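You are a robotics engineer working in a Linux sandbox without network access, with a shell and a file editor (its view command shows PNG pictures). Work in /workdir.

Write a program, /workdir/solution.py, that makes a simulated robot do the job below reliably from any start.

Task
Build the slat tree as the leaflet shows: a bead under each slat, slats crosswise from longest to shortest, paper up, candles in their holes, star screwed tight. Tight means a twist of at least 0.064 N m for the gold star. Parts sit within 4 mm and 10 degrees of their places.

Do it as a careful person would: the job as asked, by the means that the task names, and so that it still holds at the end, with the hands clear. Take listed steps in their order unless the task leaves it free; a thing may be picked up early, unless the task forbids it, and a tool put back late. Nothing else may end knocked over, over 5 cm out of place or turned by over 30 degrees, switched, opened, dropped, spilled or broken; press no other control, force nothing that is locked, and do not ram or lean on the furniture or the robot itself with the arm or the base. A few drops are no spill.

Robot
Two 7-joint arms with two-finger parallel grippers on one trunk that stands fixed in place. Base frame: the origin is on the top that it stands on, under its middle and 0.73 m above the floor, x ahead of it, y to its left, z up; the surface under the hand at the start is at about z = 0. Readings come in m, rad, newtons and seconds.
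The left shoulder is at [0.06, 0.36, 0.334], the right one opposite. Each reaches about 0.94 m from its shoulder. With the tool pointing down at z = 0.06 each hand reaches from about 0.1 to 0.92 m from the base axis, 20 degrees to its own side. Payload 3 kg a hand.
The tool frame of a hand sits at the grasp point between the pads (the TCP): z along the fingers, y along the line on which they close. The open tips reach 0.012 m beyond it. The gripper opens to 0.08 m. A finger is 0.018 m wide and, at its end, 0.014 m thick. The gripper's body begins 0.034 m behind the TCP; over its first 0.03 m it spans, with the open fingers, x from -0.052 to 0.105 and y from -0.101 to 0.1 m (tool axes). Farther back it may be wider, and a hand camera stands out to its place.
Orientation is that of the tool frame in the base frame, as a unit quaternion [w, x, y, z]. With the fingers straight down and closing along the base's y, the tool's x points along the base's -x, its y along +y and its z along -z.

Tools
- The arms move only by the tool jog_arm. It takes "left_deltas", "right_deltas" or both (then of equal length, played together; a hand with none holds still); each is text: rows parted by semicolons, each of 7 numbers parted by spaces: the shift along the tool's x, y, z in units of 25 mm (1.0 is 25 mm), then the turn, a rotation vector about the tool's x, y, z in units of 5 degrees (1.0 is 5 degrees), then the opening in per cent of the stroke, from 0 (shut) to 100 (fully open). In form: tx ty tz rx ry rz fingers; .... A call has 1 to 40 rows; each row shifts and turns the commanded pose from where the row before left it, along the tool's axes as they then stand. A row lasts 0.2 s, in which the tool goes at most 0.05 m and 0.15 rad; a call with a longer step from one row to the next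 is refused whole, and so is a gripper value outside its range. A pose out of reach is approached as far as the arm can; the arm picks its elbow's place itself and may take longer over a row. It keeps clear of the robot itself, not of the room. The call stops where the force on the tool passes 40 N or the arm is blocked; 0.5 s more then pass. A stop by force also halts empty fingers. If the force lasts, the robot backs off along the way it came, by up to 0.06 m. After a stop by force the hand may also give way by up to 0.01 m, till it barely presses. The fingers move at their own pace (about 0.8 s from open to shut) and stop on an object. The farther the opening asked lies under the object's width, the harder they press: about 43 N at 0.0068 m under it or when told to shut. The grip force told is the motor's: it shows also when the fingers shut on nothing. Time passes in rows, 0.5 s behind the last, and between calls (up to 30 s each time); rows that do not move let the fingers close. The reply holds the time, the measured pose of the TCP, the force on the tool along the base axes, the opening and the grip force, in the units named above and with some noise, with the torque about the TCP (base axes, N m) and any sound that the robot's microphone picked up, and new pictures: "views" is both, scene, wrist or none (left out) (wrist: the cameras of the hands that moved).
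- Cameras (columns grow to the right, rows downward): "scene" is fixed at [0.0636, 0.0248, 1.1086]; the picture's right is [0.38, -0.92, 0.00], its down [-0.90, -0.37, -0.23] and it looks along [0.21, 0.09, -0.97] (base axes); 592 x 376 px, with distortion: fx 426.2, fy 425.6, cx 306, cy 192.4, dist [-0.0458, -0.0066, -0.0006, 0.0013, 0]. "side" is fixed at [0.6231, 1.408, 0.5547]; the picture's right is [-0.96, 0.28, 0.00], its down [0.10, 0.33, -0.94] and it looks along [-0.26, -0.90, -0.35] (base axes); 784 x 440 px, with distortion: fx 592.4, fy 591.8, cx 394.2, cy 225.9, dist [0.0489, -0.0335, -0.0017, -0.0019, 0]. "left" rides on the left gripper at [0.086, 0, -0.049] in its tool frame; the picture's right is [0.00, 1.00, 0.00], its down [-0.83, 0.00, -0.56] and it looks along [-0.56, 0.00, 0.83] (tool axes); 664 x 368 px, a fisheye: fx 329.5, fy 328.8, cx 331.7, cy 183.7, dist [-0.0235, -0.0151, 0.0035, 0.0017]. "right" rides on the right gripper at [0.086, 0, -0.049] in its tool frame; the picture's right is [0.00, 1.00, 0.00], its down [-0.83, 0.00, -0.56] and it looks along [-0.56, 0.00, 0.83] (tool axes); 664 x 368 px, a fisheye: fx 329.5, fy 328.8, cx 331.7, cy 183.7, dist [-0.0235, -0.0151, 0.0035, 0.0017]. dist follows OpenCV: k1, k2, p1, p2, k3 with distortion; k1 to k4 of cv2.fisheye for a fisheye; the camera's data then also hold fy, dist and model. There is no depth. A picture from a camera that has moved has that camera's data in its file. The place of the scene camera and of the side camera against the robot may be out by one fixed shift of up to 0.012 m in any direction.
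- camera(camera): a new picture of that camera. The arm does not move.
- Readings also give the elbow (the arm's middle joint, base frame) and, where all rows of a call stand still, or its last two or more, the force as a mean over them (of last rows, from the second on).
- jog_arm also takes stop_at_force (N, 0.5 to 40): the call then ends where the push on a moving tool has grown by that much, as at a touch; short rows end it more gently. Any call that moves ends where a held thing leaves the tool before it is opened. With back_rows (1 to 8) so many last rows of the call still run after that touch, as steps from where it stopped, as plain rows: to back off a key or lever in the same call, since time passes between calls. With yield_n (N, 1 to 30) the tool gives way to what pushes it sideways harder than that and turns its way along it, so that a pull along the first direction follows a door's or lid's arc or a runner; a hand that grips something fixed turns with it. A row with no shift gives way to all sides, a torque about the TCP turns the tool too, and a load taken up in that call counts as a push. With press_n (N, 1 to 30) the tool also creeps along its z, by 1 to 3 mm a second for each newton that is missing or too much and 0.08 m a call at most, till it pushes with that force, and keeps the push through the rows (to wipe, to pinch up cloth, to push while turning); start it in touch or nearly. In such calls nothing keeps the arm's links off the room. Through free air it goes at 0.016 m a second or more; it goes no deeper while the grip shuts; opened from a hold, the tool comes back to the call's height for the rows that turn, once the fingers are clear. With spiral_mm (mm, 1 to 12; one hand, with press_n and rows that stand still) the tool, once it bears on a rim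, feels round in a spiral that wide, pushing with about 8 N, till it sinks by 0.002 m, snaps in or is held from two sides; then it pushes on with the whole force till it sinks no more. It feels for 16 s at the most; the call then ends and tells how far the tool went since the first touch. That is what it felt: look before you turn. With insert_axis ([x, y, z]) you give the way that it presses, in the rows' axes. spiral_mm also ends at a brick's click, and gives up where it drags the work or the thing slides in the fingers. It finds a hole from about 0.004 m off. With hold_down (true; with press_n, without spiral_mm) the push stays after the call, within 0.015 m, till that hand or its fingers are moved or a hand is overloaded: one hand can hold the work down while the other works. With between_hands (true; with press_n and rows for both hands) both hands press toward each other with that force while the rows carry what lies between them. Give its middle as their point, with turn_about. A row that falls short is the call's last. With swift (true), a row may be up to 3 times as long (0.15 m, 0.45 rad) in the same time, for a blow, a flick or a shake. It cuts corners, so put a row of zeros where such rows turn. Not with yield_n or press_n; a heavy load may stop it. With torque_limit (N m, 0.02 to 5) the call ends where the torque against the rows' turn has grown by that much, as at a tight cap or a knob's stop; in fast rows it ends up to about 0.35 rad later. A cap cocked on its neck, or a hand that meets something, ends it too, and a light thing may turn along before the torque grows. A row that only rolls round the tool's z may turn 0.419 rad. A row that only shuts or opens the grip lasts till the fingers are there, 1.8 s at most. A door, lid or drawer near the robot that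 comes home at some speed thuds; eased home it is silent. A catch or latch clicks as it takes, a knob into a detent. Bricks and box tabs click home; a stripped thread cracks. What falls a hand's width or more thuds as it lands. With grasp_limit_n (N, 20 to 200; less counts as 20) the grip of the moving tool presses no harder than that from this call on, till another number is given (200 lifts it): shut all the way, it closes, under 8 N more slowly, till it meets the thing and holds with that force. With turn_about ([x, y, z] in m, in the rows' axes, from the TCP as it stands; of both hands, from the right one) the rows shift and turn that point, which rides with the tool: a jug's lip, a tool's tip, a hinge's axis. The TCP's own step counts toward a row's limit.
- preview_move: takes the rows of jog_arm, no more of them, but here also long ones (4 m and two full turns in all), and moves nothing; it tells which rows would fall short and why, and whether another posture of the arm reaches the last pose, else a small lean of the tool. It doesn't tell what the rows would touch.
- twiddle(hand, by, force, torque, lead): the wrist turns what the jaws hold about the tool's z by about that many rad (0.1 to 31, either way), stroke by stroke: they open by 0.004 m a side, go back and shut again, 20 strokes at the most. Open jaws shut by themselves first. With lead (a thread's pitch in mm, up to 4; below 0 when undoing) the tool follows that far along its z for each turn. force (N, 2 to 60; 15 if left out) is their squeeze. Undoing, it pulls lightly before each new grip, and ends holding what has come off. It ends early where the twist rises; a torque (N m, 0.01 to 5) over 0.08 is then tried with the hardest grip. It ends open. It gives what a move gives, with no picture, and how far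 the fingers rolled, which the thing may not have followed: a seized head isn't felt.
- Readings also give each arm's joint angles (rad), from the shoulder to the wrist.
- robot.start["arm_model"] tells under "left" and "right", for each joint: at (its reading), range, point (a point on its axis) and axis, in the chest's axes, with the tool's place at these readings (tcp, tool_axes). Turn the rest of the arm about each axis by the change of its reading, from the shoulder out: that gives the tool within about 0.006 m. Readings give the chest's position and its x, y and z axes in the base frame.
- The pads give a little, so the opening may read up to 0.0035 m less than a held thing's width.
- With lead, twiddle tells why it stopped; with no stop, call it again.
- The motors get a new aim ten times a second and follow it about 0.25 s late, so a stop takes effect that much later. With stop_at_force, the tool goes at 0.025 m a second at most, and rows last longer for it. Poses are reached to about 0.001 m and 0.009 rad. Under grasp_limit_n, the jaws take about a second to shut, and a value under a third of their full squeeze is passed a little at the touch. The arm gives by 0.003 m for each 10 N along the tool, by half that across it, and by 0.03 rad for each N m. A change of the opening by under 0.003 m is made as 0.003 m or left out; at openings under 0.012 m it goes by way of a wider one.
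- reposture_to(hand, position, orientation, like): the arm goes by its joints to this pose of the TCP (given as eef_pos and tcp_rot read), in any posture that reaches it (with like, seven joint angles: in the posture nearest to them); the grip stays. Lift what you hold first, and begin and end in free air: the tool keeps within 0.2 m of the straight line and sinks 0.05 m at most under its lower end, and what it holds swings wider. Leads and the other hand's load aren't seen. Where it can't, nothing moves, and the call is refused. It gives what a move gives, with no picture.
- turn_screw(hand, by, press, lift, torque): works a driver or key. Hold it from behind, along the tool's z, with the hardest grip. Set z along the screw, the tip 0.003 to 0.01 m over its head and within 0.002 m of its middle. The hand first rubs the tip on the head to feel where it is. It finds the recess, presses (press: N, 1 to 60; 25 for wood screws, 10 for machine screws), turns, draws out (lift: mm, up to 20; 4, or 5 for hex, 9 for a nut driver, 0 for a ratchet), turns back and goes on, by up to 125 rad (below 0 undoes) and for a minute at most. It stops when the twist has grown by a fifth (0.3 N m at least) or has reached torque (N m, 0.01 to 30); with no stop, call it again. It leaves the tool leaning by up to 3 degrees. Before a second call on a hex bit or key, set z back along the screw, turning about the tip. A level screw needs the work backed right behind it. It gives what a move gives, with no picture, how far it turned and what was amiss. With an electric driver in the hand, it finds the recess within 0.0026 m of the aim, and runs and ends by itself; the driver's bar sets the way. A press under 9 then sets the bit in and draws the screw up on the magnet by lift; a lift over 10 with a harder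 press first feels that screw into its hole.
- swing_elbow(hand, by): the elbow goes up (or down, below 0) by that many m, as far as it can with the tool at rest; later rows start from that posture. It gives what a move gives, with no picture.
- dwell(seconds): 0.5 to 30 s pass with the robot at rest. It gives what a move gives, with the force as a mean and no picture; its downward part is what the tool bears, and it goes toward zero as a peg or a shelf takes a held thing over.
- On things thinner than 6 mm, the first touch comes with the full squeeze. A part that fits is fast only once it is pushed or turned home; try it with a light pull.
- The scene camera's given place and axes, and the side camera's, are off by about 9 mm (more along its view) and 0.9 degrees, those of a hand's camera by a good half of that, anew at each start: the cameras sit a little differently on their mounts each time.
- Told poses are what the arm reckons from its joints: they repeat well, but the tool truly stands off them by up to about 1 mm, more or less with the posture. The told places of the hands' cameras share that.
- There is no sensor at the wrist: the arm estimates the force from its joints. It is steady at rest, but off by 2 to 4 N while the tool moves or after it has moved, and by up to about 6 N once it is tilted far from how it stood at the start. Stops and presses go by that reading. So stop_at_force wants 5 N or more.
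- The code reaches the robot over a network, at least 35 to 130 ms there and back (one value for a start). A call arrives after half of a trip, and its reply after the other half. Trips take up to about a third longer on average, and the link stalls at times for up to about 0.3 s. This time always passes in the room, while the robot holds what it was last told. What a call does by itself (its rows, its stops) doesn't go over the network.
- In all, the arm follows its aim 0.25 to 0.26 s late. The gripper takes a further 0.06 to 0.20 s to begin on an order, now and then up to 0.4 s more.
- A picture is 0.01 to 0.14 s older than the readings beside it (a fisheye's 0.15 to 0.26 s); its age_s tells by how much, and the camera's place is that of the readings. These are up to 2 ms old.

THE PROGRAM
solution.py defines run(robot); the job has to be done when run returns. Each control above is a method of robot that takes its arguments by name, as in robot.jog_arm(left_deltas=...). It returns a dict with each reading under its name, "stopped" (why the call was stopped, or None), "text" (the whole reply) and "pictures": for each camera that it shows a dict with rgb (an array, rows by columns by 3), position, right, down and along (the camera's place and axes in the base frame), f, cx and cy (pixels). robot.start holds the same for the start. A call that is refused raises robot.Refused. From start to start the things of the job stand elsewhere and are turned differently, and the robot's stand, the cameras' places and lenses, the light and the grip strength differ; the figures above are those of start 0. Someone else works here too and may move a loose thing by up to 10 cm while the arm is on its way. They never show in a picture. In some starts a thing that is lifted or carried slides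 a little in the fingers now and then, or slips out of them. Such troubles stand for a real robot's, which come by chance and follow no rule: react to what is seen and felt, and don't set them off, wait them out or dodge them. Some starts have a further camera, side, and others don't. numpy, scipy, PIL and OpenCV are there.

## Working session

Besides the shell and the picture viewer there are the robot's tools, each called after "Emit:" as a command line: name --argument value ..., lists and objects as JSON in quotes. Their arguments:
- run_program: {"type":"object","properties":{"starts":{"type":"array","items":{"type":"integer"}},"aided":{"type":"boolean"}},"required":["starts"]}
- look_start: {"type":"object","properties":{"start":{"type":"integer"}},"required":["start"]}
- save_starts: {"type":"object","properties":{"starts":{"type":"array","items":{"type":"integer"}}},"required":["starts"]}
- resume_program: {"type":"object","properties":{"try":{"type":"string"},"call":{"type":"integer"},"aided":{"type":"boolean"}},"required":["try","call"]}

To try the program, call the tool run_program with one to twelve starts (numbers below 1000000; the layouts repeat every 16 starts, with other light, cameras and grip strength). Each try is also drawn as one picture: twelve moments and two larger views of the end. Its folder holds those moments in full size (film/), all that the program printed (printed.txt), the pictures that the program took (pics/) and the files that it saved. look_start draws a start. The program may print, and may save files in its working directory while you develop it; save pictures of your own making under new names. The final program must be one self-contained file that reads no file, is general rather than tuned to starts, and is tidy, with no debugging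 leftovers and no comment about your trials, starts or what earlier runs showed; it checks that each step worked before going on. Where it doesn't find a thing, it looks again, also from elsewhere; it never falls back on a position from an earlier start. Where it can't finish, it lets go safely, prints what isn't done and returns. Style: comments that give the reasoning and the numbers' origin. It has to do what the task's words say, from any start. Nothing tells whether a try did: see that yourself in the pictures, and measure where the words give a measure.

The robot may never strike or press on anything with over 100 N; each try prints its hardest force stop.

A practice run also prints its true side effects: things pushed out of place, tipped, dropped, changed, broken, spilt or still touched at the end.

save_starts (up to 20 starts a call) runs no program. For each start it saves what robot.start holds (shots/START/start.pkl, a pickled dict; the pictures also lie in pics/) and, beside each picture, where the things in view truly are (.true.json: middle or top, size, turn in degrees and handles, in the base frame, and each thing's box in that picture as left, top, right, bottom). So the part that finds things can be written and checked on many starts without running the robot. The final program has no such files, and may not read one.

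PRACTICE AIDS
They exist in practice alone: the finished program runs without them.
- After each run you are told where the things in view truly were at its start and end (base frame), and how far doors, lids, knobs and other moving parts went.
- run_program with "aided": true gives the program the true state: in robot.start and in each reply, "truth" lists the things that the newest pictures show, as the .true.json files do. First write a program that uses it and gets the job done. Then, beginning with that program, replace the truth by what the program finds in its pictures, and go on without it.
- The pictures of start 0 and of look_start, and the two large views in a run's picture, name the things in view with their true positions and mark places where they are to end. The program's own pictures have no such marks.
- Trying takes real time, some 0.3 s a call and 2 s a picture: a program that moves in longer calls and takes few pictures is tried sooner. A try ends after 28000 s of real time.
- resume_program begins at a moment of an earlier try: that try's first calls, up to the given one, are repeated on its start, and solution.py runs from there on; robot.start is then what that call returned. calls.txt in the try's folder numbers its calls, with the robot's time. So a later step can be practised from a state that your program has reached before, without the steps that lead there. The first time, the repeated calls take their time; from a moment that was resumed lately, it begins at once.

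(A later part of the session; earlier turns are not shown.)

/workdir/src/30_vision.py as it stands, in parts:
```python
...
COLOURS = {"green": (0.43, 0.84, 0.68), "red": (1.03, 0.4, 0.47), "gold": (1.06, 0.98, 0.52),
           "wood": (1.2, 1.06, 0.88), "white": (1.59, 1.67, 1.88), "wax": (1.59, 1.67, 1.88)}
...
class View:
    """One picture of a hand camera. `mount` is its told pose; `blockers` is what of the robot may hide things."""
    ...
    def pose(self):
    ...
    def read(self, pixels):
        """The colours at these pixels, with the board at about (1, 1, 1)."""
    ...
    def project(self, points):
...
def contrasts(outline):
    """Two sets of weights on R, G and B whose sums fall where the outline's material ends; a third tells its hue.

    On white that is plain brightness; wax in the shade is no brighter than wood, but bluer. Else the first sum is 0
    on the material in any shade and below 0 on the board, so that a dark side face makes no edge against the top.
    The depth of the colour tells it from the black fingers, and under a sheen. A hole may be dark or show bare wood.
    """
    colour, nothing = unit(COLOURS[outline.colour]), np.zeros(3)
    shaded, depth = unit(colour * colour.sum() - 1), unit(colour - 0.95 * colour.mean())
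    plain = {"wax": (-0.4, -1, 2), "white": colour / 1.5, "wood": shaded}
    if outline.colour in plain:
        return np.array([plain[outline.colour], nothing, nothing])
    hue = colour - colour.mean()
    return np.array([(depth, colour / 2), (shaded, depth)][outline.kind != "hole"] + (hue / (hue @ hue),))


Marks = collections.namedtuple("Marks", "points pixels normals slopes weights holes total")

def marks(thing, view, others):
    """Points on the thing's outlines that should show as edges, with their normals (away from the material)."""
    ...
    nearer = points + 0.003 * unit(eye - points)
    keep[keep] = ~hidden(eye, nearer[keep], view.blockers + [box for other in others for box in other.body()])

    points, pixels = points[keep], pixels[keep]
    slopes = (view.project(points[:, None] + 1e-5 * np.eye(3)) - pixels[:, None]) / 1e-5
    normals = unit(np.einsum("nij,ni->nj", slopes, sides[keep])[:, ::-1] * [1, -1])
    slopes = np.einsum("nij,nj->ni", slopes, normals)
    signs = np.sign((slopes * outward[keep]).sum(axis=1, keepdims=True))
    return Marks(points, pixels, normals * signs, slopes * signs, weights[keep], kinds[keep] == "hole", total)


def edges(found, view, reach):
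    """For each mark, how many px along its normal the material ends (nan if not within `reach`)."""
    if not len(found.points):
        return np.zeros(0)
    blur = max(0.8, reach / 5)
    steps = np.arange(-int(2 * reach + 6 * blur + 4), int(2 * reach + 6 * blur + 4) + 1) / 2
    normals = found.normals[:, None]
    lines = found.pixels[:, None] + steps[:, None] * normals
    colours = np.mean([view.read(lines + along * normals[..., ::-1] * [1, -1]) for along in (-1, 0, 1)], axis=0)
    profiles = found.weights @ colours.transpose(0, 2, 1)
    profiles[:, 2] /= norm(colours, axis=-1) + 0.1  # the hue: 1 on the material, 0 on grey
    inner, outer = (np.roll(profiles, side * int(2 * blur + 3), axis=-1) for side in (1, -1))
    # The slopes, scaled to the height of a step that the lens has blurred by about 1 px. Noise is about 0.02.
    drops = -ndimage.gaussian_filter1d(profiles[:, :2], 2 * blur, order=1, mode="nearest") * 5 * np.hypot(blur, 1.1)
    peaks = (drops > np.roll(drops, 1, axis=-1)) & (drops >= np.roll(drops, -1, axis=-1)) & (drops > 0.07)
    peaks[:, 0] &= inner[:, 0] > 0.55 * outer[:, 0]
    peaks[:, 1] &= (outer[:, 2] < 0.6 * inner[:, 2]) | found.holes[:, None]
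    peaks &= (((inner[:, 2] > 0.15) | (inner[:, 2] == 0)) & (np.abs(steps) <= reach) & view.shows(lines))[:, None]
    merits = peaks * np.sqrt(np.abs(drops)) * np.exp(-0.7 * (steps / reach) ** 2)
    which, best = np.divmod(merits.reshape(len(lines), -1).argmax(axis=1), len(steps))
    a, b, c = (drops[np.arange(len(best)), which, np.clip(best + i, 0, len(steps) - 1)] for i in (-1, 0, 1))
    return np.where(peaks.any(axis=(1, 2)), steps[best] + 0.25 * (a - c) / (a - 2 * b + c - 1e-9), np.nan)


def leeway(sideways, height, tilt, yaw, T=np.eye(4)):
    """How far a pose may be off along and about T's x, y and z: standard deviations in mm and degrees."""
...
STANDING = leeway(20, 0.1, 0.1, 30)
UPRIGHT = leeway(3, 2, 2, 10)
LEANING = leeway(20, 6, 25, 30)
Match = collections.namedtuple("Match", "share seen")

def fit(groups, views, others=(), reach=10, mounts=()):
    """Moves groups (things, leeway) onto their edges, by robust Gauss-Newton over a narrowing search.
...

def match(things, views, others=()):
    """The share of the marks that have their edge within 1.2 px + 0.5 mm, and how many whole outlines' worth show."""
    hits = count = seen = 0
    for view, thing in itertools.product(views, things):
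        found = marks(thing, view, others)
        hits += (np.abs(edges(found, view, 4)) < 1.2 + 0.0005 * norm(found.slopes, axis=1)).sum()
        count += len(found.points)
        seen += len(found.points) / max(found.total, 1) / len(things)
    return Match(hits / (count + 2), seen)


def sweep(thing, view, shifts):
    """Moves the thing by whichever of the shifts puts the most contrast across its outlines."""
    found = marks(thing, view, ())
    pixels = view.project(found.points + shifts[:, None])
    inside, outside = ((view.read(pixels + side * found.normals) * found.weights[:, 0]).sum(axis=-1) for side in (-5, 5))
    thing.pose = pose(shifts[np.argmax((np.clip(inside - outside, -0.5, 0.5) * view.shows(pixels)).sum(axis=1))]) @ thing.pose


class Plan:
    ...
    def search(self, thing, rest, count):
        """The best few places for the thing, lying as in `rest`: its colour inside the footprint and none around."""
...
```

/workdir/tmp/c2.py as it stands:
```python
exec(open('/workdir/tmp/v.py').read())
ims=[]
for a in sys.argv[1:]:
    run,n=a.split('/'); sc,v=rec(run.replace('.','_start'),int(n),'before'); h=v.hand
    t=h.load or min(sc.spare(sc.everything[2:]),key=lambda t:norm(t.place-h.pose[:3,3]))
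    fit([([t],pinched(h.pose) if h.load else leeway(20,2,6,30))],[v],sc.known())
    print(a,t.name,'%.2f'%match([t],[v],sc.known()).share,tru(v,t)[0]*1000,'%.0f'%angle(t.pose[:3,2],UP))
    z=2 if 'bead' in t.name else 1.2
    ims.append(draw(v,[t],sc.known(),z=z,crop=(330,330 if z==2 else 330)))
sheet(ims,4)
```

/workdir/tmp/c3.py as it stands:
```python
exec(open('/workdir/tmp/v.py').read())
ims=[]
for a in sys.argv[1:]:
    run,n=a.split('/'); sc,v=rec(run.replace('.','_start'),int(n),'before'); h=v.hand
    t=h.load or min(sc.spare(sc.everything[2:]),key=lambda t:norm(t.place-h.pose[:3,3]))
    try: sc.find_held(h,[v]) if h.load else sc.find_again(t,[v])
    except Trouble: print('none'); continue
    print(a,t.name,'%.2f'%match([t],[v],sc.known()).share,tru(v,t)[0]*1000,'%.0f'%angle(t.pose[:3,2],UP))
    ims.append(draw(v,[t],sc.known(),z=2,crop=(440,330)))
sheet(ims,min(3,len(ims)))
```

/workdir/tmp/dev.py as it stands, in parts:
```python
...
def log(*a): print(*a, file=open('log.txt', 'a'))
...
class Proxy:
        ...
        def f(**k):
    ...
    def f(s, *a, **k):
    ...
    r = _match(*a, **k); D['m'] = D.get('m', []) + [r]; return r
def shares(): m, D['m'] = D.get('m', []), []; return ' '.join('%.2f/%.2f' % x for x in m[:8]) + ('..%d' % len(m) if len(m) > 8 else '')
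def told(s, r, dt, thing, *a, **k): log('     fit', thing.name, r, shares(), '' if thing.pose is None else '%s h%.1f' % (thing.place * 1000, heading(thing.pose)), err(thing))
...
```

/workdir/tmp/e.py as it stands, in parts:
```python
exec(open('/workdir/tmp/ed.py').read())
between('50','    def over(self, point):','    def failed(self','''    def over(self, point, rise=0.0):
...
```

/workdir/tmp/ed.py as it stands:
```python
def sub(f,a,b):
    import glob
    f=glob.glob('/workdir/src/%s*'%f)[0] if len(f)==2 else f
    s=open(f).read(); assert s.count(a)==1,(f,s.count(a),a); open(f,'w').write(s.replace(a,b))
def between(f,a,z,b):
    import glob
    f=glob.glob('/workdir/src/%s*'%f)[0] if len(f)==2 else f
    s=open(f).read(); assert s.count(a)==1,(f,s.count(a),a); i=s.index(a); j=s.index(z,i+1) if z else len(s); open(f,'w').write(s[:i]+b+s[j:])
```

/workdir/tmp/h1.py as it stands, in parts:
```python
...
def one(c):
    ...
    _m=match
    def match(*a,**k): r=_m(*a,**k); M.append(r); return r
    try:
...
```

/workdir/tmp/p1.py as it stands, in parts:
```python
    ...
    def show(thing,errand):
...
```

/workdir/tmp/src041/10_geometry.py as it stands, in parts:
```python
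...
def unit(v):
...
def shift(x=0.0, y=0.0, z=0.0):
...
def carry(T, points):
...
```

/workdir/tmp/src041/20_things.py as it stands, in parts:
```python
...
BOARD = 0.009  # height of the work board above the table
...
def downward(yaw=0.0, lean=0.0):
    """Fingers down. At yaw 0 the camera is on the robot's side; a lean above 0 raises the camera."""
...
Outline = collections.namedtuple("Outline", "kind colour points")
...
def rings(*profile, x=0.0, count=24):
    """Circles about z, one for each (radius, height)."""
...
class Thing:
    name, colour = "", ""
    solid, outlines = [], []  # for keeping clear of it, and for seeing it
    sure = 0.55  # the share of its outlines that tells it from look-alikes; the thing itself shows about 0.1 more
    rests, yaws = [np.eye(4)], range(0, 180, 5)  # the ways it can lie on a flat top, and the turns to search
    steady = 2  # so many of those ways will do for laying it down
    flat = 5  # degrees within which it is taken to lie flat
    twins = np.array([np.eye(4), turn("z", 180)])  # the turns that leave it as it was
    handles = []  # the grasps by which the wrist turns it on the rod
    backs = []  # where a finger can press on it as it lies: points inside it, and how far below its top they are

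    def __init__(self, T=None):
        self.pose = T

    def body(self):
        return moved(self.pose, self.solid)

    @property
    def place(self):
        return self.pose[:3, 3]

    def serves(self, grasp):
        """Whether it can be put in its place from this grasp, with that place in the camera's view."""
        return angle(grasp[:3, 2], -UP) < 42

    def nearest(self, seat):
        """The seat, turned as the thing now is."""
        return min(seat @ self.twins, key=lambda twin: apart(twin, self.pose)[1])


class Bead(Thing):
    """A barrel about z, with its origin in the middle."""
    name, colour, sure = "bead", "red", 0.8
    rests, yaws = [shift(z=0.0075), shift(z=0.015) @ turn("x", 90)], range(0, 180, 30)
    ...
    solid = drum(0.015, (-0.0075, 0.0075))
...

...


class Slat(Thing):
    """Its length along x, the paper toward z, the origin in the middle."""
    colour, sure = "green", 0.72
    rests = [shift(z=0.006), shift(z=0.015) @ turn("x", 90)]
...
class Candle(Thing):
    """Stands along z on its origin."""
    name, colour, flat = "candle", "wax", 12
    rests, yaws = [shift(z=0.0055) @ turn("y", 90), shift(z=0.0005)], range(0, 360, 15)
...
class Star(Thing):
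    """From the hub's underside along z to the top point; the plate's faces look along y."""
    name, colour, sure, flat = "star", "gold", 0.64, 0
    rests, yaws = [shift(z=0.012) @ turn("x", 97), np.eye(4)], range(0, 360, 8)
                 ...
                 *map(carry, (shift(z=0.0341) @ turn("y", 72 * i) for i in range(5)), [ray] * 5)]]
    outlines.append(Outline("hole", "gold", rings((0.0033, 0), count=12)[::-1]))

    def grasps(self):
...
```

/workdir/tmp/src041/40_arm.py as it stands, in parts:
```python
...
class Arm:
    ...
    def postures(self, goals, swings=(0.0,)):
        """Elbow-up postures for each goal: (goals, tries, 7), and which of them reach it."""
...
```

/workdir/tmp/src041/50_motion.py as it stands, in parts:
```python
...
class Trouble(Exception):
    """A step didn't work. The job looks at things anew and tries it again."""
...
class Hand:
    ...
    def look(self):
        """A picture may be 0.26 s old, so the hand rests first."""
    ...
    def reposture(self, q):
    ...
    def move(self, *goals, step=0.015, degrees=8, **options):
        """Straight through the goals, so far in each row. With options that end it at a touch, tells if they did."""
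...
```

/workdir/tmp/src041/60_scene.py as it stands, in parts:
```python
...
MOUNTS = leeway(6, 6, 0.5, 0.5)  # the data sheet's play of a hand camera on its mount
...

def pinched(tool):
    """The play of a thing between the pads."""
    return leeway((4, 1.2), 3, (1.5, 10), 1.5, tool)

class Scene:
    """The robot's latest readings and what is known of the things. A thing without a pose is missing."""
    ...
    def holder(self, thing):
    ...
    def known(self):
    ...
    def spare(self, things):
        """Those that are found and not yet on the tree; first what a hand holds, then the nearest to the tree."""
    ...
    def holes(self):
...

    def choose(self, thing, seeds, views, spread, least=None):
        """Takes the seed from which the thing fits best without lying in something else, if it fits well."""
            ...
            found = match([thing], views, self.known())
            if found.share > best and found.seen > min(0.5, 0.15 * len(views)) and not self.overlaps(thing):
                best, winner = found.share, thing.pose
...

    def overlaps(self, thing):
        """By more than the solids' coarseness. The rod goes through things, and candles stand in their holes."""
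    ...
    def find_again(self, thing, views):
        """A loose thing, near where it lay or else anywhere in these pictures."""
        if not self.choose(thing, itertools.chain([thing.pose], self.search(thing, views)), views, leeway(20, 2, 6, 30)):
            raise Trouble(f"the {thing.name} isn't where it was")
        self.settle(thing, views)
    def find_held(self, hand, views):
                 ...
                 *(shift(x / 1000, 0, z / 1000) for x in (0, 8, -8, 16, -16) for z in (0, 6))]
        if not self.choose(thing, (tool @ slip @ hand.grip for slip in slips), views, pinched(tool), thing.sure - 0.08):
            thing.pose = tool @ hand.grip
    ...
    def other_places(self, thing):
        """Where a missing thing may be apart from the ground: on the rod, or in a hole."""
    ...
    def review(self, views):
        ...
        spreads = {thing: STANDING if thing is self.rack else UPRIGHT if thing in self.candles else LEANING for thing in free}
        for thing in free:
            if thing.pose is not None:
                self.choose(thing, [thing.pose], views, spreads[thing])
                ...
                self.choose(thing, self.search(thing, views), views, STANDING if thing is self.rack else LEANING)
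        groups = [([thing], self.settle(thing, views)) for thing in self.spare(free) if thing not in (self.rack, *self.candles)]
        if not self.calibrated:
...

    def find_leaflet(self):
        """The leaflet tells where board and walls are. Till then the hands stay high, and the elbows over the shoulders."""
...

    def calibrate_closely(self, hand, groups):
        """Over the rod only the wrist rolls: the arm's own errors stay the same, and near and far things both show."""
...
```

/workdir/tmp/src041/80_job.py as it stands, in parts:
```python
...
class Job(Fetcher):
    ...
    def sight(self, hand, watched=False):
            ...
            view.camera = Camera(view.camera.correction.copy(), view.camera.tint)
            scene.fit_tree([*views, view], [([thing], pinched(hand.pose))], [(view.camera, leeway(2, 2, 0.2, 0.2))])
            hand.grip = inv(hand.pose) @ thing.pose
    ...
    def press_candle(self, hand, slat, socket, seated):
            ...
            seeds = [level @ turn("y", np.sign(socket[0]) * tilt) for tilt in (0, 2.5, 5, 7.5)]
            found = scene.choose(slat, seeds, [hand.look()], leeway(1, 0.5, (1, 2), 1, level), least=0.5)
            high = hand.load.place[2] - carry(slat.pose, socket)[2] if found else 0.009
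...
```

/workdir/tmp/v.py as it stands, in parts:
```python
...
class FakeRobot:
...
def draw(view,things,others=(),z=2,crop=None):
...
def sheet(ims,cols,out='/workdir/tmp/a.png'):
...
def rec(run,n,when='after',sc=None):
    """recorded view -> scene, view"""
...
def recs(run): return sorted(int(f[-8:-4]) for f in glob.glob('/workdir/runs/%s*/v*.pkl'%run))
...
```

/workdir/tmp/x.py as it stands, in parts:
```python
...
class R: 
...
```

View /workdir/tmp/a.png

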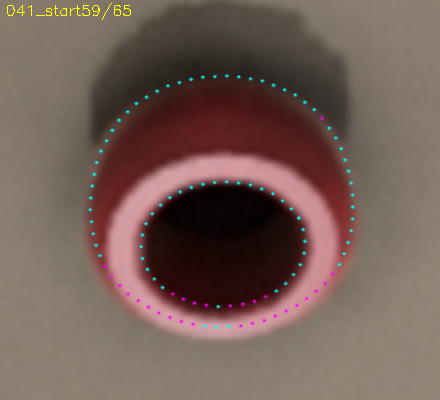

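```bash
cd /workdir && cat > tmp/e1.py <<'E'
exec(open('/workdir/tmp/ed.py').read())
sub('30','    hue = colour - colour.mean()\n','    white = unit(COLOURS["white"])\n    hue = colour - (colour @ white) * white\n')
sub('30','(outer[:, 2] < 0.6 * inner[:, 2])','(outer[:, 2] < 0.7 * inner[:, 2])')
sub('30','0 on grey','0 on white')
E
python tmp/e1.py; python tmp/h1.py held | grep -v "candle True"; python tmp/h1.py again| grep -v "candle True"; grep -c . runs/041_start48/log.txt; grep -n "surveyed" runs/041_start*/log.txt | awk -F: '{print $1}' | uniq -c
```

```text
bead 65 ok 65 mean [0.44 0.12 1.17] sd [1.34 0.8  0.85] tilt rms 2.0 share pct [0.86 0.87 0.92 0.96] fits 1.7
     041.48/201 bead True [-2.4 -0.2 -1.5] tilt 3/16 0.77 0.77 0.78 0.77 0.84 0.77
slat 64 ok 64 mean [ 0.1 -0.2  0.9] sd [0.96 0.77 0.67] tilt rms 0.9 share pct [0.72 0.8  0.83 0.95] fits 2.5
     041.55/164 230 mm slat True [3.  1.4 2.9] tilt 0/4 0.96
candle 53 ok 53 mean [-0.74 -0.29  0.06] sd [2.82 1.02 0.86] tilt rms 3.0 share pct [0.7  0.75 0.78 0.86] fits 1.0
star 5 ok 5 mean [0. 0. 0.] sd [0. 0. 0.] tilt rms 0.0 share pct [0.9  0.9  0.9  0.92] fits 1.0
bead 91 ok 90 mean [-0.38 -0.11 -0.49] sd [1.14 1.07 1.1 ] tilt rms 1.2 share pct [0.82 0.94 0.97 0.98] fits 1.1
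     041.50/71 bead True [69.  53.9  7. ] tilt 90/0 0.00 0.80 0.00 0.75 0.18 0.08
     041.50/138 bead True [-1.5 -1.6 -4. ] tilt 3/0 0.97
slat 83 ok 82 mean [-0.35 -0.25  0.07] sd [0.72 0.83 0.34] tilt rms 0.8 share pct [0.39 0.85 0.93 0.96] fits 1.4
     041.50/457 110 mm slat False [17.2 -6.1 -9. ] tilt 0/90 0.12 0.39 0.37 0.29 0.36 0.23
     041.53/348 80 mm slat True [-1.4  0.9 -0.9] tilt 6/0 0.25 0.89
candle 55 ok 52 mean [ 0.81 -0.21  0.29] sd [1.1  0.97 1.26] tilt rms 4.2 share pct [0.66 0.79 0.83 0.94] fits 1.1
star 10 ok 10 mean [0. 0. 0.] sd [0. 0. 0.] tilt rms 0.0 share pct [0.96 0.96 0.96 0.97] fits 1.0
1041
      8 runs/041_start48/log.txt
      3 runs/041_start49/log.txt
     10 runs/041_start50/log.txt
      2 runs/041_start52/log.txt
      3 runs/041_start53/log.txt
      8 runs/041_start54/log.txt
      3 runs/041_start55/log.txt
     10 runs/041_start56/log.txt
      7 runs/041_start57/log.txt
      2 runs/041_start58/log.txt
      6 runs/041_start59/log.txt
      8 runs/041_start67/log.txt
```

```bash
cd /workdir && cat > tmp/h2.py <<'E'
# surveys: true shares and false-positive levels
exec(open('/workdir/tmp/v.py').read())
import re,multiprocessing as mp
def surveys(run):
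    L=open(f'/workdir/runs/{run}/log.txt').read().split('\n'); out=[]; cam=[]
    for l in L:
        m=re.match(r'   #(\d+) camera',l)
        if m: cam.append(int(m.group(1)))
        if l.startswith('STEP') or 'TROUBLE' in l: cam=[]
        if 'surveyed' in l: out.append((run,cam))
    return out
def load(run,ns):
    sc,v=rec(run,ns[-1],'after'); return sc,[rec(run,n,sc=sc)[1] for n in ns]
def one(c):
    run,ns=c; sc,V=load(run,ns); V=V[-8:] if ns[0]>20 else V[:10]; T={}; F={}
    for t in sc.spare(sc.everything[1:]):
        if not sc.holder(t):
            p=t.pose; fit([([t],UPRIGHT)],V,sc.known()); T.setdefault(t.name.split()[-1],[]).append(match([t],V,sc.known()).share); t.pose=p
    for t in (Bead(),Candle(),Star(),Slat(.08)):
        best=(0,0,0)
        for t.pose in sc.search(t,V):
            fit([([t],LEANING)],V,sc.known()); m=match([t],V,sc.known())
            if m.seen>.5 and not sc.overlaps(t) and m.share>best[0]: best=(m.share,m.seen,(t.place*1000).round())
        F[t.name.split()[-1]]=best
    return '%s/%d '%(run[4:],ns[-1])+' '.join('%s %.2f'%(k[:4],min(x)) for k,x in T.items())+' | FP '+' '.join('%s %.2f%s'%(k[:4],x[0],'/%.1f%s'%x[1:] if x[0]>.55 else '') for k,x in F.items())
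if __name__=='__main__':
    runs=sys.argv[1:] or sorted(f.split('/')[-1] for f in glob.glob('/workdir/runs/041_start*'))
    C=[c for r in runs for c in surveys(r)[:2] if c[1]]
    with mp.Pool(2) as p: print('\n'.join(p.map(one,C,chunksize=1)))
E
time python tmp/h2.py
```

```text
start48/60 bead 0.88 cand 0.79 rack 0.64 slat 0.92 star 0.93 | FP bead 0.69/3.2[682. 642.  21.] cand 0.57/0.9[  50. -262.   13.] star 0.39 slat 0.00
start48/235 cand 0.77 bead 0.95 rack 0.70 slat 0.95 star 0.94 | FP bead 0.65/3.2[ 206. -170.   22.] cand 0.75/0.9[  93. -291.   14.] star 0.39 slat 0.01
start49/60 cand 0.76 slat 0.91 bead 0.97 rack 0.78 star 0.90 | FP bead 0.68/3.0[680. 691.  23.] cand 0.55 star 0.38 slat 0.00
start49/142 cand 0.80 slat 0.90 bead 0.97 rack 0.81 star 0.95 | FP bead 0.67/3.0[ 681. -131.   24.] cand 0.55 star 0.34 slat 0.00
start50/60 bead 0.91 cand 0.72 slat 0.92 rack 0.76 star 0.94 | FP bead 0.68/2.4[688. 585.  23.] cand 0.45 star 0.37 slat 0.00
start50/98 bead 0.88 cand 0.74 slat 0.90 rack 0.78 star 0.96 | FP bead 0.71/2.3[ 682. -234.   23.] cand 0.57/1.3[  65. -260.   16.] star 0.34 slat 0.00
start52/59 cand 0.76 bead 0.87 slat 0.94 rack 0.74 star 0.92 | FP bead 0.57/2.3[688. 633.  26.] cand 0.67/0.7[ 64. 449.   8.] star 0.41 slat 0.00
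start52/773 rack 0.73 | FP bead 0.66/2.3[ 683. -179.   24.] cand 0.67/0.6[ -17. -272.   16.] star 0.42 slat 0.48
start53/60 bead 0.95 star 0.87 cand 0.73 slat 0.90 rack 0.62 | FP bead 0.61/3.7[687. 584.  25.] cand 0.72/1.0[ 102. -293.   15.] star 0.38 slat 0.00
start53/151 cand 0.78 bead 0.97 slat 0.87 rack 0.69 star 0.90 | FP bead 0.65/2.6[ 684. -231.   25.] cand 0.73/0.9[ 103. -296.   12.] star 0.36 slat 0.00
start54/60 bead 0.96 cand 0.74 slat 0.87 rack 0.72 star 0.91 | FP bead 0.74/2.6[638. 630.  25.] cand 0.52 star 0.42 slat 0.00
start54/303 cand 0.78 rack 0.76 star 0.90 slat 0.91 bead 0.95 | FP bead 0.72/2.3[633. 636.  24.] cand 0.64/1.3[  46. -265.   13.] star 0.16 slat 0.00
start55/60 bead 0.94 star 0.87 cand 0.73 slat 0.89 rack 0.71 | FP bead 0.68/3.6[681. 693.  19.] cand 0.74/1.2[  68. -260.   13.] star 0.49 slat 0.00
start55/132 bead 0.97 cand 0.76 slat 0.88 rack 0.73 star 0.94 | FP bead 0.70/2.8[ 681. -129.   24.] cand 0.55 star 0.26 slat 0.00
start56/48 bead 0.95 cand 0.74 star 0.94 slat 0.91 rack 0.79 | FP bead 0.68/3.4[643. 680.  23.] cand 0.70/0.8[ 58. 452.  15.] star 0.04 slat 0.00
start56/104 bead 0.97 cand 0.77 star 0.91 slat 0.90 rack 0.80 | FP bead 0.73/2.3[633. 686.  24.] cand 0.81/0.7[ 60. 452.  13.] star 0.07 slat 0.00
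start57/60 bead 0.88 cand 0.72 slat 0.89 rack 0.78 star 0.89 | FP bead 0.69/3.7[682. 693.  20.] cand 0.67/0.5[ 56. 451.  14.] star 0.00 slat 0.00
start57/138 bead 0.88 cand 0.75 slat 0.94 rack 0.77 star 0.88 | FP bead 0.67/2.8[ 682. -131.   25.] cand 0.50 star 0.49 slat 0.00
start58/60 star 0.92 cand 0.75 bead 0.90 slat 0.92 rack 0.62 | FP bead 0.85/2.8[641. 631.  22.] cand 0.72/1.4[  62. -260.   18.] star 0.27 slat 0.00
start58/809 rack 0.80 | FP bead 0.69/3.4[ 161. -172.   21.] cand 0.47 star 0.37 slat 0.00
start59/60 bead 0.95 cand 0.74 slat 0.93 rack 0.79 star 0.94 | FP bead 0.70/3.4[681. 690.  22.] cand 0.49 star 0.43 slat 0.00
start59/95 bead 0.96 cand 0.75 slat 0.89 rack 0.82 star 0.96 | FP bead 0.76/2.5[689. 681.  23.] cand 0.51 star 0.40 slat 0.00
start67/97 star 0.92 cand 0.78 bead 0.95 slat 0.92 rack 0.71 | FP bead 0.81/2.0[206. 384.  14.] cand 0.83/0.8[ 122. -319.   12.] star 0.41 slat 0.00
start67/151 star 0.91 cand 0.79 slat 0.92 bead 0.81 rack 0.70 | FP bead 0.50 cand 0.88/0.6[  92. -295.   10.] star 0.37 slat 0.00
real	2m35.078s
user	4m47.779s
sys	0m18.905s
```

```bash
cd /workdir && cat > tmp/e1.py <<'E'
exec(open('/workdir/tmp/ed.py').read())
sub('30','weights holes total"','weights kinds total"')
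sub('30','kinds[keep] == "hole", total)','kinds[keep], total)')
sub('30','found.holes[:, None]','(found.kinds == "hole")[:, None]')
between('30','def match(','def sweep','''def match(things, views, others=()):
    """The share of the marks that have their edge within 1.2 px + 0.5 mm, and how many whole outlines' worth show.

    A thing's small features, a hole or a flame, tell it from look-alikes; so they count about as much as the rest.
    """
    hits = count = seen = 0
    for thing in things:
        found = [marks(thing, view, others) for view in views]
        good = np.concatenate([np.abs(edges(some, view, 4)) < 1.2 + 0.0005 * norm(some.slopes, axis=1)
                               for some, view in zip(found, views)])
        _, kinds, counts = np.unique(np.concatenate([some.kinds for some in found]), return_inverse=True, return_counts=True)
        hits += len(good) * np.average(good, weights=1 / (counts[kinds] + 10)) if len(good) else 0
        count += len(good)
        seen += sum(len(some.points) / max(some.total, 1) for some in found) / len(things)
    return Match(hits / (count + 2), seen)


''')
sub('20','''    flat = 5  #''','''    cant = 1.5  # degrees by which it may sit askew between the pads
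    glimpse = 0.5  # so much of its outline has to show; long things never fit in a close picture
    flat = 5  #''')
sub('20','name, colour, sure = "bead", "red", 0.8','name, colour, sure, cant = "bead", "red", 0.8, 8')
sub('20','colour, sure = "green", 0.72','colour, sure, glimpse = "green", 0.72, 0.15')
sub('60','''def pinched(tool):
    """The play of a thing between the pads."""
    return leeway((4, 1.2), 3, (1.5, 10), 1.5, tool)''','''def pinched(hand):
    """The play of a thing between the pads."""
    return leeway((4, 1.2), 3, (hand.load.cant, 10), hand.load.cant, hand.pose)''')
sub('60','pinched(tool), thing.sure','pinched(hand), thing.sure')
sub('80','pinched(hand.pose)','pinched(hand)')
sub('60','found.seen > min(0.5, 0.15 * len(views))','found.seen > min(0.5, thing.glimpse * len(views))')
E
python tmp/e1.py; sed -i 's/pinched(h.pose)/pinched(h)/' tmp/c2.py; python tmp/h1.py held | grep -v "candle True"; python tmp/h1.py again| grep -v "candle True"; python tmp/h2.py 041_start48 041_start53 041_start56 041_start58 041_start67
```

```text
bead 65 ok 65 mean [0.52 0.12 1.24] sd [1.28 0.81 0.77] tilt rms 1.4 share pct [0.88 0.9  0.91 0.96] fits 1.7
slat 64 ok 64 mean [ 0.11 -0.2   0.9 ] sd [0.96 0.77 0.67] tilt rms 0.9 share pct [0.71 0.82 0.85 0.95] fits 1.5
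     041.55/164 230 mm slat True [3.  1.4 2.9] tilt 0/4 0.96
candle 53 ok 53 mean [-0.74 -0.29  0.06] sd [2.82 1.02 0.86] tilt rms 3.0 share pct [0.68 0.71 0.76 0.85] fits 1.0
star 5 ok 5 mean [0. 0. 0.] sd [0. 0. 0.] tilt rms 0.0 share pct [0.9  0.9  0.9  0.92] fits 1.0
bead 91 ok 90 mean [-0.38 -0.11 -0.49] sd [1.14 1.07 1.1 ] tilt rms 1.2 share pct [0.82 0.94 0.97 0.98] fits 1.1
     041.50/71 bead False [ 39.6 -15.5  -0.5] tilt 0/0 0.00 0.80 0.00 0.75 0.18 0.08
     041.50/138 bead True [-1.5 -1.6 -4. ] tilt 3/0 0.97
slat 83 ok 82 mean [-0.35 -0.25  0.07] sd [0.72 0.83 0.34] tilt rms 0.8 share pct [0.36 0.87 0.93 0.96] fits 1.2
     041.50/457 110 mm slat False [17.2 -6.1 -9. ] tilt 0/90 0.12 0.31 0.32 0.26 0.31 0.20
     041.53/348 80 mm slat True [-1.4  0.9 -0.9] tilt 6/0 0.25 0.92
candle 55 ok 53 mean [ 0.78 -0.23  0.29] sd [1.11 0.96 1.25] tilt rms 4.1 share pct [0.7  0.81 0.85 0.94] fits 1.1
star 10 ok 10 mean [0. 0. 0.] sd [0. 0. 0.] tilt rms 0.0 share pct [0.97 0.97 0.97 0.98] fits 1.0
start48/60 bead 0.88 cand 0.81 rack 0.64 slat 0.94 star 0.80 | FP bead 0.57/3.2[682. 642.  21.] cand 0.57/0.9[  50. -262.   13.] star 0.39 slat 0.00
start48/235 cand 0.78 bead 0.96 rack 0.70 slat 0.96 star 0.91 | FP bead 0.62/3.1[ 692. -174.   19.] cand 0.69/0.9[  93. -291.   14.] star 0.39 slat 0.00
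start53/60 bead 0.96 star 0.68 cand 0.74 slat 0.91 rack 0.62 | FP bead 0.52 cand 0.63/1.0[ 102. -293.   15.] star 0.38 slat 0.00
start53/151 cand 0.77 bead 0.97 slat 0.88 rack 0.69 star 0.83 | FP bead 0.65/2.6[ 684. -231.   25.] cand 0.73/0.9[ 103. -296.   12.] star 0.36 slat 0.00
start56/48 bead 0.93 cand 0.74 star 0.88 slat 0.93 rack 0.79 | FP bead 0.67/3.4[643. 680.  23.] cand 0.70/0.8[ 58. 452.  15.] star 0.04 slat 0.00
start56/104 bead 0.97 cand 0.77 star 0.86 slat 0.93 rack 0.80 | FP bead 0.68/3.0[ 632. -136.   21.] cand 0.81/0.7[ 60. 452.  13.] star 0.07 slat 0.00
start58/60 star 0.75 cand 0.77 bead 0.92 slat 0.93 rack 0.62 | FP bead 0.85/2.8[641. 631.  22.] cand 0.72/1.4[  62. -260.   18.] star 0.27 slat 0.00
start58/809 rack 0.80 | FP bead 0.60/2.8[ 635. -183.   23.] cand 0.41 star 0.37 slat 0.00
start67/97 star 0.88 cand 0.80 bead 0.96 slat 0.93 rack 0.71 | FP bead 0.81/2.0[206. 384.  14.] cand 0.83/0.8[ 122. -319.   12.] star 0.42 slat 0.00
start67/151 star 0.91 cand 0.80 slat 0.92 bead 0.81 rack 0.70 | FP bead 0.45 cand 0.88/0.6[  92. -295.   10.] star 0.37 slat 0.00
```

```bash
cd /workdir && cat > tmp/c5.py <<'E'
exec(open('/workdir/tmp/h2.py').read().split("if __name__")[0])
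sc,V=load(*surveys('041_start58')[0]); V=V[:10]; t=Bead()
for t.pose in sc.search(t,V):
    fit([([t],LEANING)],V,sc.known()); m=match([t],V,sc.known())
    if m.share>.8: break
print(m,t.pose.round(2))
sheet([draw(v,[t],sc.known(),z=6,crop=(240,200)) for v in V if len(marks(t,v,sc.known()).points)>3],4)
E
python tmp/c5.py
```

```text
Match(share=np.float64(0.8222222222222222), seen=np.float64(2.7222222222222223)) [[ 0.88 -0.1   0.47  0.65]
 [-0.19  0.82  0.54  0.63]
 [-0.44 -0.56  0.7   0.02]
 [ 0.    0.    0.    1.  ]]
```

View /workdir/tmp/a.png

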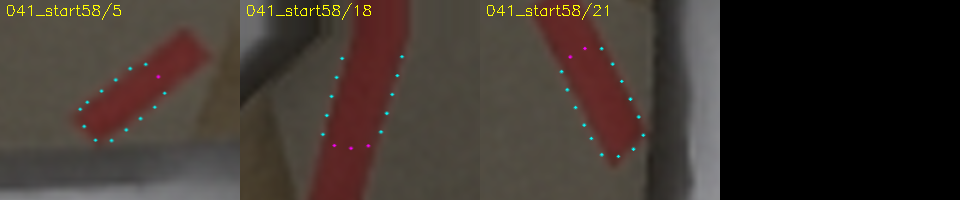

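```bash
cd /workdir && cat > tmp/e1.py <<'E'
exec(open('/workdir/tmp/ed.py').read())
between('30','def match(','def sweep','''def match(things, views, others=()):
    """The share of the marks that have their edge within 1.2 px + 0.5 mm, and how many whole outlines' worth show.

    A thing's small features, a hole or a flame, tell it from tape and other look-alikes. So they count about
    as much as the rest, and `whole` tells whether they are in view.
    """
    hits, count, seen, whole = 0, 0, 0, True
    for thing in things:
        found = [marks(thing, view, others) for view in views]
        good = np.concatenate([np.abs(edges(some, view, 4)) < 1.2 + 0.0005 * norm(some.slopes, axis=1)
                               for some, view in zip(found, views)])
        _, kinds, counts = np.unique(np.concatenate([some.kinds for some in found]), return_inverse=True, return_counts=True)
        hits += len(good) * np.average(good, weights=1 / (counts[kinds] + 10)) if len(good) else 0
        count += len(good)
        seen += sum(len(some.points) / max(some.total, 1) for some in found) / len(things)
        whole &= (counts > 5).sum() == len({(outline.kind == "hole", outline.colour) for outline in thing.outlines})
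    return Match(hits / (count + 2), seen, whole)


''')
sub('30','"share seen")','"share seen whole")')
sub('20','''    outlines.append(Outline("hole", "gold", rings((0.0033, 0), count=12)[::-1]))\n''','')
between('60','    def choose(','    def overlaps','''    def choose(self, thing, seeds, views, spread, expected=False):
        """Takes the seed from which the thing fits best without lying in something else, if it fits well.

        Less will do where the thing is expected.
        """
        best, winner = thing.sure - 0.1 * expected, None
        for thing.pose in seeds:
            fit([([thing], spread)], views, self.known())
            found = match([thing], views, self.known())
            shows = found.seen > min(0.5, thing.glimpse * len(views)) and (found.whole or expected)
            if found.share > best and shows and not self.overlaps(thing):
                best, winner = found.share, thing.pose
                if best > thing.sure + 0.1:
                    break
        thing.pose = winner
        return winner is not None

''')
sub('60','''        if not self.choose(thing, itertools.chain([thing.pose], self.search(thing, views)), views, leeway(20, 2, 6, 30)):
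''','''        spread = leeway(20, 2, 6, 30)
        if not (self.choose(thing, [thing.pose], views, spread, True) or self.choose(thing, self.search(thing, views), views, spread)):
''')
sub('60','pinched(hand), thing.sure - 0.08)','pinched(hand), True)')
sub('80','1, level), least=0.5)','1, level), True)')
E
python tmp/e1.py; sed -i 's/if m.seen>.5 and not/if m.seen>.5 and m.whole and not/' tmp/h2.py; sed -i "s/'%.2f\/%.2f' % x for x in m\[:8\]/'%.2f\/%.2f' % x[:2] for x in m[:8]/" tmp/dev.py;  python tmp/h1.py again| grep -v "candle True"; python tmp/h2.py 041_start48 041_start53 041_start56 041_start58 041_start67 041_start54; python tmp/c3.py 041.53/348
```

```text
bead 91 ok 90 mean [-0.38 -0.11 -0.49] sd [1.14 1.07 1.1 ] tilt rms 1.2 share pct [0.82 0.94 0.97 0.98] fits 1.1
     041.50/71 bead False [ 39.6 -15.5  -0.5] tilt 0/0 0.00 0.80 0.00 0.75 0.18 0.08
     041.50/138 bead True [-1.5 -1.6 -4. ] tilt 3/0 0.97
slat 83 ok 82 mean [-0.35 -0.25  0.07] sd [0.72 0.83 0.34] tilt rms 0.8 share pct [0.36 0.87 0.93 0.96] fits 1.2
     041.50/457 110 mm slat False [17.2 -6.1 -9. ] tilt 0/90 0.12 0.31 0.32 0.26 0.31 0.20
     041.53/348 80 mm slat True [-1.4  0.9 -0.9] tilt 6/0 0.25 0.92
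candle 55 ok 53 mean [ 0.78 -0.23  0.29] sd [1.11 0.96 1.25] tilt rms 4.1 share pct [0.7  0.81 0.85 0.94] fits 1.1
star 10 ok 10 mean [0. 0. 0.] sd [0. 0. 0.] tilt rms 0.0 share pct [0.94 0.94 0.95 0.98] fits 1.0
start48/60 bead 0.88 cand 0.81 rack 0.64 slat 0.94 star 0.95 | FP bead 0.00 cand 0.46 star 0.39 slat 0.00
start48/235 cand 0.78 bead 0.96 rack 0.70 slat 0.96 star 0.94 | FP bead 0.62/3.1[ 692. -174.   19.] cand 0.53 star 0.39 slat 0.00
start53/60 bead 0.96 star 0.90 cand 0.74 slat 0.91 rack 0.62 | FP bead 0.00 cand 0.47 star 0.38 slat 0.00
start53/151 cand 0.77 bead 0.97 slat 0.88 rack 0.69 star 0.92 | FP bead 0.00 cand 0.48 star 0.36 slat 0.00
start56/48 bead 0.93 cand 0.74 star 0.95 slat 0.93 rack 0.79 | FP bead 0.00 cand 0.43 star 0.04 slat 0.00
start56/104 bead 0.97 cand 0.77 star 0.92 slat 0.93 rack 0.80 | FP bead 0.00 cand 0.40 star 0.07 slat 0.00
start58/60 star 0.94 cand 0.77 bead 0.92 slat 0.93 rack 0.62 | FP bead 0.00 cand 0.51 star 0.27 slat 0.00
start58/809 rack 0.80 | FP bead 0.60/2.8[ 635. -183.   23.] cand 0.41 star 0.37 slat 0.00
start67/97 star 0.93 cand 0.80 bead 0.96 slat 0.93 rack 0.71 | FP bead 0.00 cand 0.40 star 0.47 slat 0.00
start67/151 star 0.91 cand 0.80 slat 0.92 bead 0.81 rack 0.70 | FP bead 0.45 cand 0.32 star 0.37 slat 0.00
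start54/60 bead 0.96 cand 0.75 slat 0.90 rack 0.72 star 0.92 | FP bead 0.00 cand 0.41 star 0.42 slat 0.00
start54/303 cand 0.78 rack 0.76 star 0.90 slat 0.91 bead 0.96 | FP bead 0.60/3.4[ 639. -173.   25.] cand 0.44 star 0.16 slat 0.00
041.53/348 80 mm slat 0.92 [ 0.87  1.39 -0.94] 6
```

```bash
cd /workdir && head -20 runs/041_start67/log.txt | cut -c1-120; for l in $(seq 0 15); do python - <<E
import pickle,glob
exec(open('/workdir/tmp/layouts.py').read().split("if __name__")[0]) if False else None
E
done; grep -n "def layout" -A12 tmp/layouts.py | head -30
```

```text
   #1 jog_ l t=1 [534.3 -16.8 420.6] F [-1.1  1.8 -1.3] Tz 0.03 gap 79.9  
       off [-0.2 -0.3  0.6] 0.0 roll -84
   #2 jog_ r t=3 [ 337.5 -442.   420.8] F [-1.3  0.6 -0.6] Tz -0.49 gap 79.9  
       off [-0.5  0.3  0.8] 0.2 roll 38
   #3 repo l t=5 [339.5 349.8 420.2] F [1.7 1.4 0.8] Tz 0.22 gap 79.9  
   #5 camera left
   #6 repo r t=7 [ 339.7 -349.8  419.5] F [-0.6  0.4  0.3] Tz -0.14 gap 79.9  
   #8 camera right
   #9 repo r t=10 [ 399.6 -330.1  539.9] F [-0.6  0.7  0.7] Tz -0.30 gap 79.9  
   #10 repo l t=12 [345.9 113.6 342.6] F [-0.3  2.6  1.3] Tz 0.15 gap 79.9  
   #12 camera left
   #13 repo l t=16 [319.2  76.7 341.5] F [0.6 2.1 0.2] Tz 0.10 gap 79.9  
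   #15 camera left
   #16 repo l t=24 [360.1 101.3 340.5] F [0.6 0.9 1.2] Tz -0.02 gap 79.9  
   #18 camera left
   #19 repo l t=29 [323.5 122.1 343.2] F [ 2.5 -0.2  1.4] Tz -0.08 gap 79.9  
   #21 camera left
   #22 repo l t=42 [225.2 469.  425.4] F [1.8 0.4 0.2] Tz 0.05 gap 79.9  
   #23 repo l t=46 [-159.   752.6  436.2] F [0.6 0.8 0.2] Tz 0.02 gap 79.9  
   #24 repo l t=46 [-239.8  739.9  419.9] F [1.5 1.1 1.6] Tz 0.04 gap 79.9  
3:def layout(l):
4-    """scene after the first survey"""
5-    s={3:51,8:136,9:153,10:170,11:187,12:204,13:221,14:238,15:255}.get(l); run='030_start%d'%s if s else {0:'028_start0',1:'028_start17'}.get(l)
6-    sc=Scene(FakeRobot(l))
7-    if run:
8-        ck=pickle.load(open('/workdir/runs/%s/ck.pkl'%run,'rb')); load_state(sc,ck[min(ck)])
9-    else:
10-        for t,p in zip([sc.leaflet]+sc.everything,pickle.load(open('/workdir/tmp/S%d.pkl'%(17*l),'rb'))): t.pose=p
11-    sc.readings=dict(sc.readings)
12-    for h in sc.hands: place(h,h.rest)
13-    return sc
14-def place(h,q):
15-    T=h.arm.tools(q[None])[0]; h.scene.readings.update({h.name+'_eef_pos':T[:3,3],h.name+'_tcp_rot':np.roll(Rotation.from_matrix(T[:3,:3]).as_quat(),1),h.name+'_joint angles':q})
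```

```bash
cd /workdir && cat > tmp/e1.py <<'E'
exec(open('/workdir/tmp/ed.py').read())
between('60','    def choose(','            fit([([thing], spread)], views, self.known())\n            found = match','''    def choose(self, thing, seeds, views, spread, bar=0.0):
        """Takes the seed from which the thing fits best without lying in something else, if it fits well.

        The bar is below 0 where the thing is expected anyway.
        """
        best, winner = thing.sure + bar, None
        for thing.pose in seeds:
''')
sub('60','(found.whole or expected)','(found.whole or bar < 0)')
sub('60','[thing.pose], views, spread, True)','[thing.pose], views, spread, -0.1)')
sub('60','pinched(hand), True)','pinched(hand), -0.1)')
sub('80','1, level), True)','1, level), -0.2)')
sub('20','sure = 0.55  # the share of its outlines that tells it from look-alikes; the thing itself shows about 0.1 more','sure = 0.75  # the share of its outlines that must show; the thing itself shows 0.1 to 0.2 more, look-alikes that much less')
sub('20','name, colour, sure, cant = "bead", "red", 0.8, 8','name, colour, cant = "bead", "red", 8')
sub('20','colour, sure, glimpse = "green", 0.72, 0.15','colour, glimpse = "green", 0.15')
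sub('20','name, colour, flat = "candle", "wax", 12','name, colour, sure, flat = "candle", "wax", 0.62, 12')
sub('20','name, colour, sure, flat = "star", "gold", 0.64, 0','name, colour, sure, flat = "star", "gold", 0.72, 0')
between('60','        for thing in free:\n            if thing.pose is not None:','        groups = [([thing], self.settle','''        doubts = {}
        for thing in free:
            doubts[thing] = [] if thing.pose is None else [thing.pose]
            self.choose(thing, doubts[thing], views, spreads[thing], bar=0.1)
        for thing in free:
            if thing.pose is None and not self.choose(thing, self.other_places(thing), views, UPRIGHT):
                seeds = itertools.chain(doubts[thing], self.search(thing, views))
                self.choose(thing, seeds, views, STANDING if thing is self.rack else LEANING)
''')
between('60','    def find_leaflet(','    def calibrate_closely','''    def fit_leaflet(self, seed, views):
        """Along with the cameras' mounts, from their told places."""
        for hand in self.hands:
            hand.camera.correction[:] = np.eye(4)
        self.leaflet.pose = seed
        for reach in (24, 10):
            fit([([self.leaflet], STANDING)], views, reach=reach, mounts=[(hand.camera, MOUNTS) for hand in self.hands])
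        return match([self.leaflet], views)

    def leaflet_seeds(self, view):
        shifts = np.array(list(itertools.product(np.arange(-0.12, 0.14, 0.008), np.arange(-0.16, 0.16, 0.008), [0])))
        for y in (-0.3, 0, 0.3):
            self.leaflet.pose = shift(0.5, view.pose[1, 3] + y, BOARD)
            yield sweep(self.leaflet, view, shifts)

    def find_leaflet(self):
        """The leaflet tells where board and walls are. Till then the hands stay high, and the elbows over the shoulders."""
        for hand in self.hands:
            hand.move(shift(z=0.42 - hand.pose[2, 3]) @ hand.pose, step=0.04)
        views = []
        for x, y in ((0.34, 0.35), (0.42, 0.18), (0.46, 0.34)):
            for hand in self.hands:
                hand.reposture(hand.arm.postures((shift(x, hand.side * y, 0.42) @ downward())[None])[0][0, 0])
                views.append(hand.look())
            seeds = [seed for view in views for seed in self.leaflet_seeds(view)]
            found = self.fit_leaflet(max(seeds, key=lambda seed: np.prod(self.fit_leaflet(seed, views)[:2])), views)
            if found.share > 0.6 and found.seen > 0.5:
                return views
        self.leaflet.pose = None
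        raise Trouble("the leaflet isn't to be seen")

    def calibrate(self, views):
        """A first fit of the cameras' mounts, on the leaflet; and their colour casts, by the board's middle colour."""
        self.fit_leaflet(self.leaflet.pose, views)
        board = carry(self.leaflet.pose, list(itertools.product(np.arange(-0.33, 0, 0.02), np.arange(-0.42, 0.42, 0.02), [0])))
        for hand in self.hands:
            seen = [(view, view.project(board)) for view in views if view.camera is hand.camera]
            colours = np.concatenate([view.read(pixels)[view.shows(pixels)] for view, pixels in seen])
            hand.camera.tint[:] *= np.median(colours / colours[:, 1:2], axis=0)

''')
sub('30','"""Moves the thing by whichever of the shifts puts the most contrast across its outlines."""','"""The thing\'s pose after whichever of the shifts puts the most contrast across its outlines."""')
sub('30','    thing.pose = pose(shifts[np.argmax(','    return pose(shifts[np.argmax(')
E
python tmp/e1.py; cat > tmp/h3.py <<'E'
exec(open('/workdir/tmp/v.py').read())
import multiprocessing as mp
def one(run):
    N=recs(run+'/')if 0 else sorted(int(f[-8:-4]) for f in glob.glob('/workdir/runs/%s/v*.pkl'%run))
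    d=pickle.load(open('/workdir/runs/%s/ck.pkl'%run,'rb')); true=d[min(d)]['poses'][0]
    sc=Scene(FakeRobot(0)); V=[rec(run+'/',n,sc=sc)[1] if 0 else rec2(run,n,sc) for n in N[:2]]
    seeds=[s for v in V for s in sc.leaflet_seeds(v)]; R=[]
    for s in seeds: m=sc.fit_leaflet(s,V); R.append((m.share*m.seen,m.share,m.seen,(sc.leaflet.place-true[:3,3])[:2]*1000))
    R.sort(key=lambda r:-r[0]); b=R[0]; o=[r for r in R if norm(r[3]-b[3])>20]
    return '%s y%.2f best %.2f/%.2f %s n%d'%(run,true[1,3],b[1],b[2],b[3].round(),len(R)-len(o))+(' | next %.2f/%.2f %s'%(o[0][1],o[0][2],o[0][3].round()) if o else '')
def rec2(run,n,sc):
    d=pickle.load(open('/workdir/runs/%s/v%04d.pkl'%(run,n),'rb')); p=dict(d['pic'],rgb=cv2.imdecode(d['png'],1)[:,:,::-1].copy())
    return View(p,sc.hands[d['hand']=='right'].camera,d['blockers'])
runs=[f.split('/')[-2] for f in sorted(glob.glob('/workdir/runs/0[34][012]_start*/v0005.pkl'))]
with mp.Pool(2) as p: print('\n'.join(p.map(one,runs,chunksize=1)))
E
time python tmp/h3.py
```

```text
030_start136 y0.28 best 0.98/1.51 [-1.  3.] n1 | next 0.61/1.38 [ -2. 168.]
030_start153 y0.28 best 0.95/1.47 [-9.  2.] n1 | next 0.57/1.59 [-10. -64.]
030_start170 y0.23 best 0.96/1.58 [-2. -1.] n1 | next 0.56/1.66 [ -4. -67.]
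030_start187 y0.28 best 0.98/1.39 [ 1. -5.] n1 | next 0.63/1.31 [  1. 158.]
030_start204 y0.18 best 0.94/1.58 [ 4. -5.] n2 | next 0.53/1.60 [  0. -47.]
030_start221 y0.18 best 0.96/1.59 [11. -0.] n2 | next 0.53/1.61 [  2. -55.]
030_start238 y0.13 best 0.88/1.60 [3. 0.] n3 | next 0.30/1.20 [  15. -657.]
030_start255 y0.13 best 0.92/1.61 [ 0. -9.] n2 | next 0.51/1.63 [-2. 82.]
030_start51 y-0.02 best 0.91/1.76 [4. 1.] n2 | next 0.47/1.62 [  5. -97.]
032_start16 y0.23 best 0.98/1.51 [-1.  1.] n1 | next 0.55/1.56 [  7. -95.]
032_start19 y-0.02 best 0.91/1.75 [ 3. -3.] n2 | next 0.45/1.57 [  3. 162.]
032_start24 y0.28 best 0.98/1.55 [-0.  5.] n2 | next 0.56/1.76 [ -0. 172.]
032_start29 y0.18 best 0.98/1.64 [ 3. -2.] n2 | next 0.59/1.65 [  1. -66.]
041_start48 y0.23 best 0.98/1.58 [ 0. -2.] n1 | next 0.54/1.65 [ -1. -67.]
041_start49 y0.28 best 0.97/1.49 [-5.  1.] n1 | next 0.52/1.56 [ -6. -64.]
041_start50 y0.18 best 0.97/1.61 [-2. -1.] n1 | next 0.53/1.60 [ -6. -67.]
041_start52 y0.23 best 0.98/1.58 [-4.  0.] n1 | next 0.52/1.64 [ -6. -66.]
041_start53 y0.18 best 0.98/1.56 [ 1. -0.] n2 | next 0.35/1.56 [  -8. -251.]
041_start54 y0.23 best 0.98/1.50 [ 6. -3.] n1 | next 0.45/1.60 [  3. -72.]
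041_start55 y0.28 best 0.97/1.45 [-5. -1.] n1 | next 0.40/1.61 [  -6. -206.]
041_start56 y0.28 best 0.98/1.48 [5. 3.] n1 | next 0.54/1.52 [  5. -57.]
041_start57 y0.28 best 0.97/1.41 [-4. -4.] n1 | next 0.52/1.54 [  1. -66.]
041_start58 y0.23 best 0.98/1.49 [ 3. -2.] n1 | next 0.54/1.56 [  2. -68.]
041_start59 y0.28 best 0.98/1.49 [2. 3.] n1 | next 0.56/1.54 [ -0. -61.]
041_start67 y-0.08 best 0.91/1.79 [-3. 60.] n2 | next 0.40/1.61 [  -4. -115.]
real	0m6.007s
user	0m10.994s
sys	0m0.178s
```

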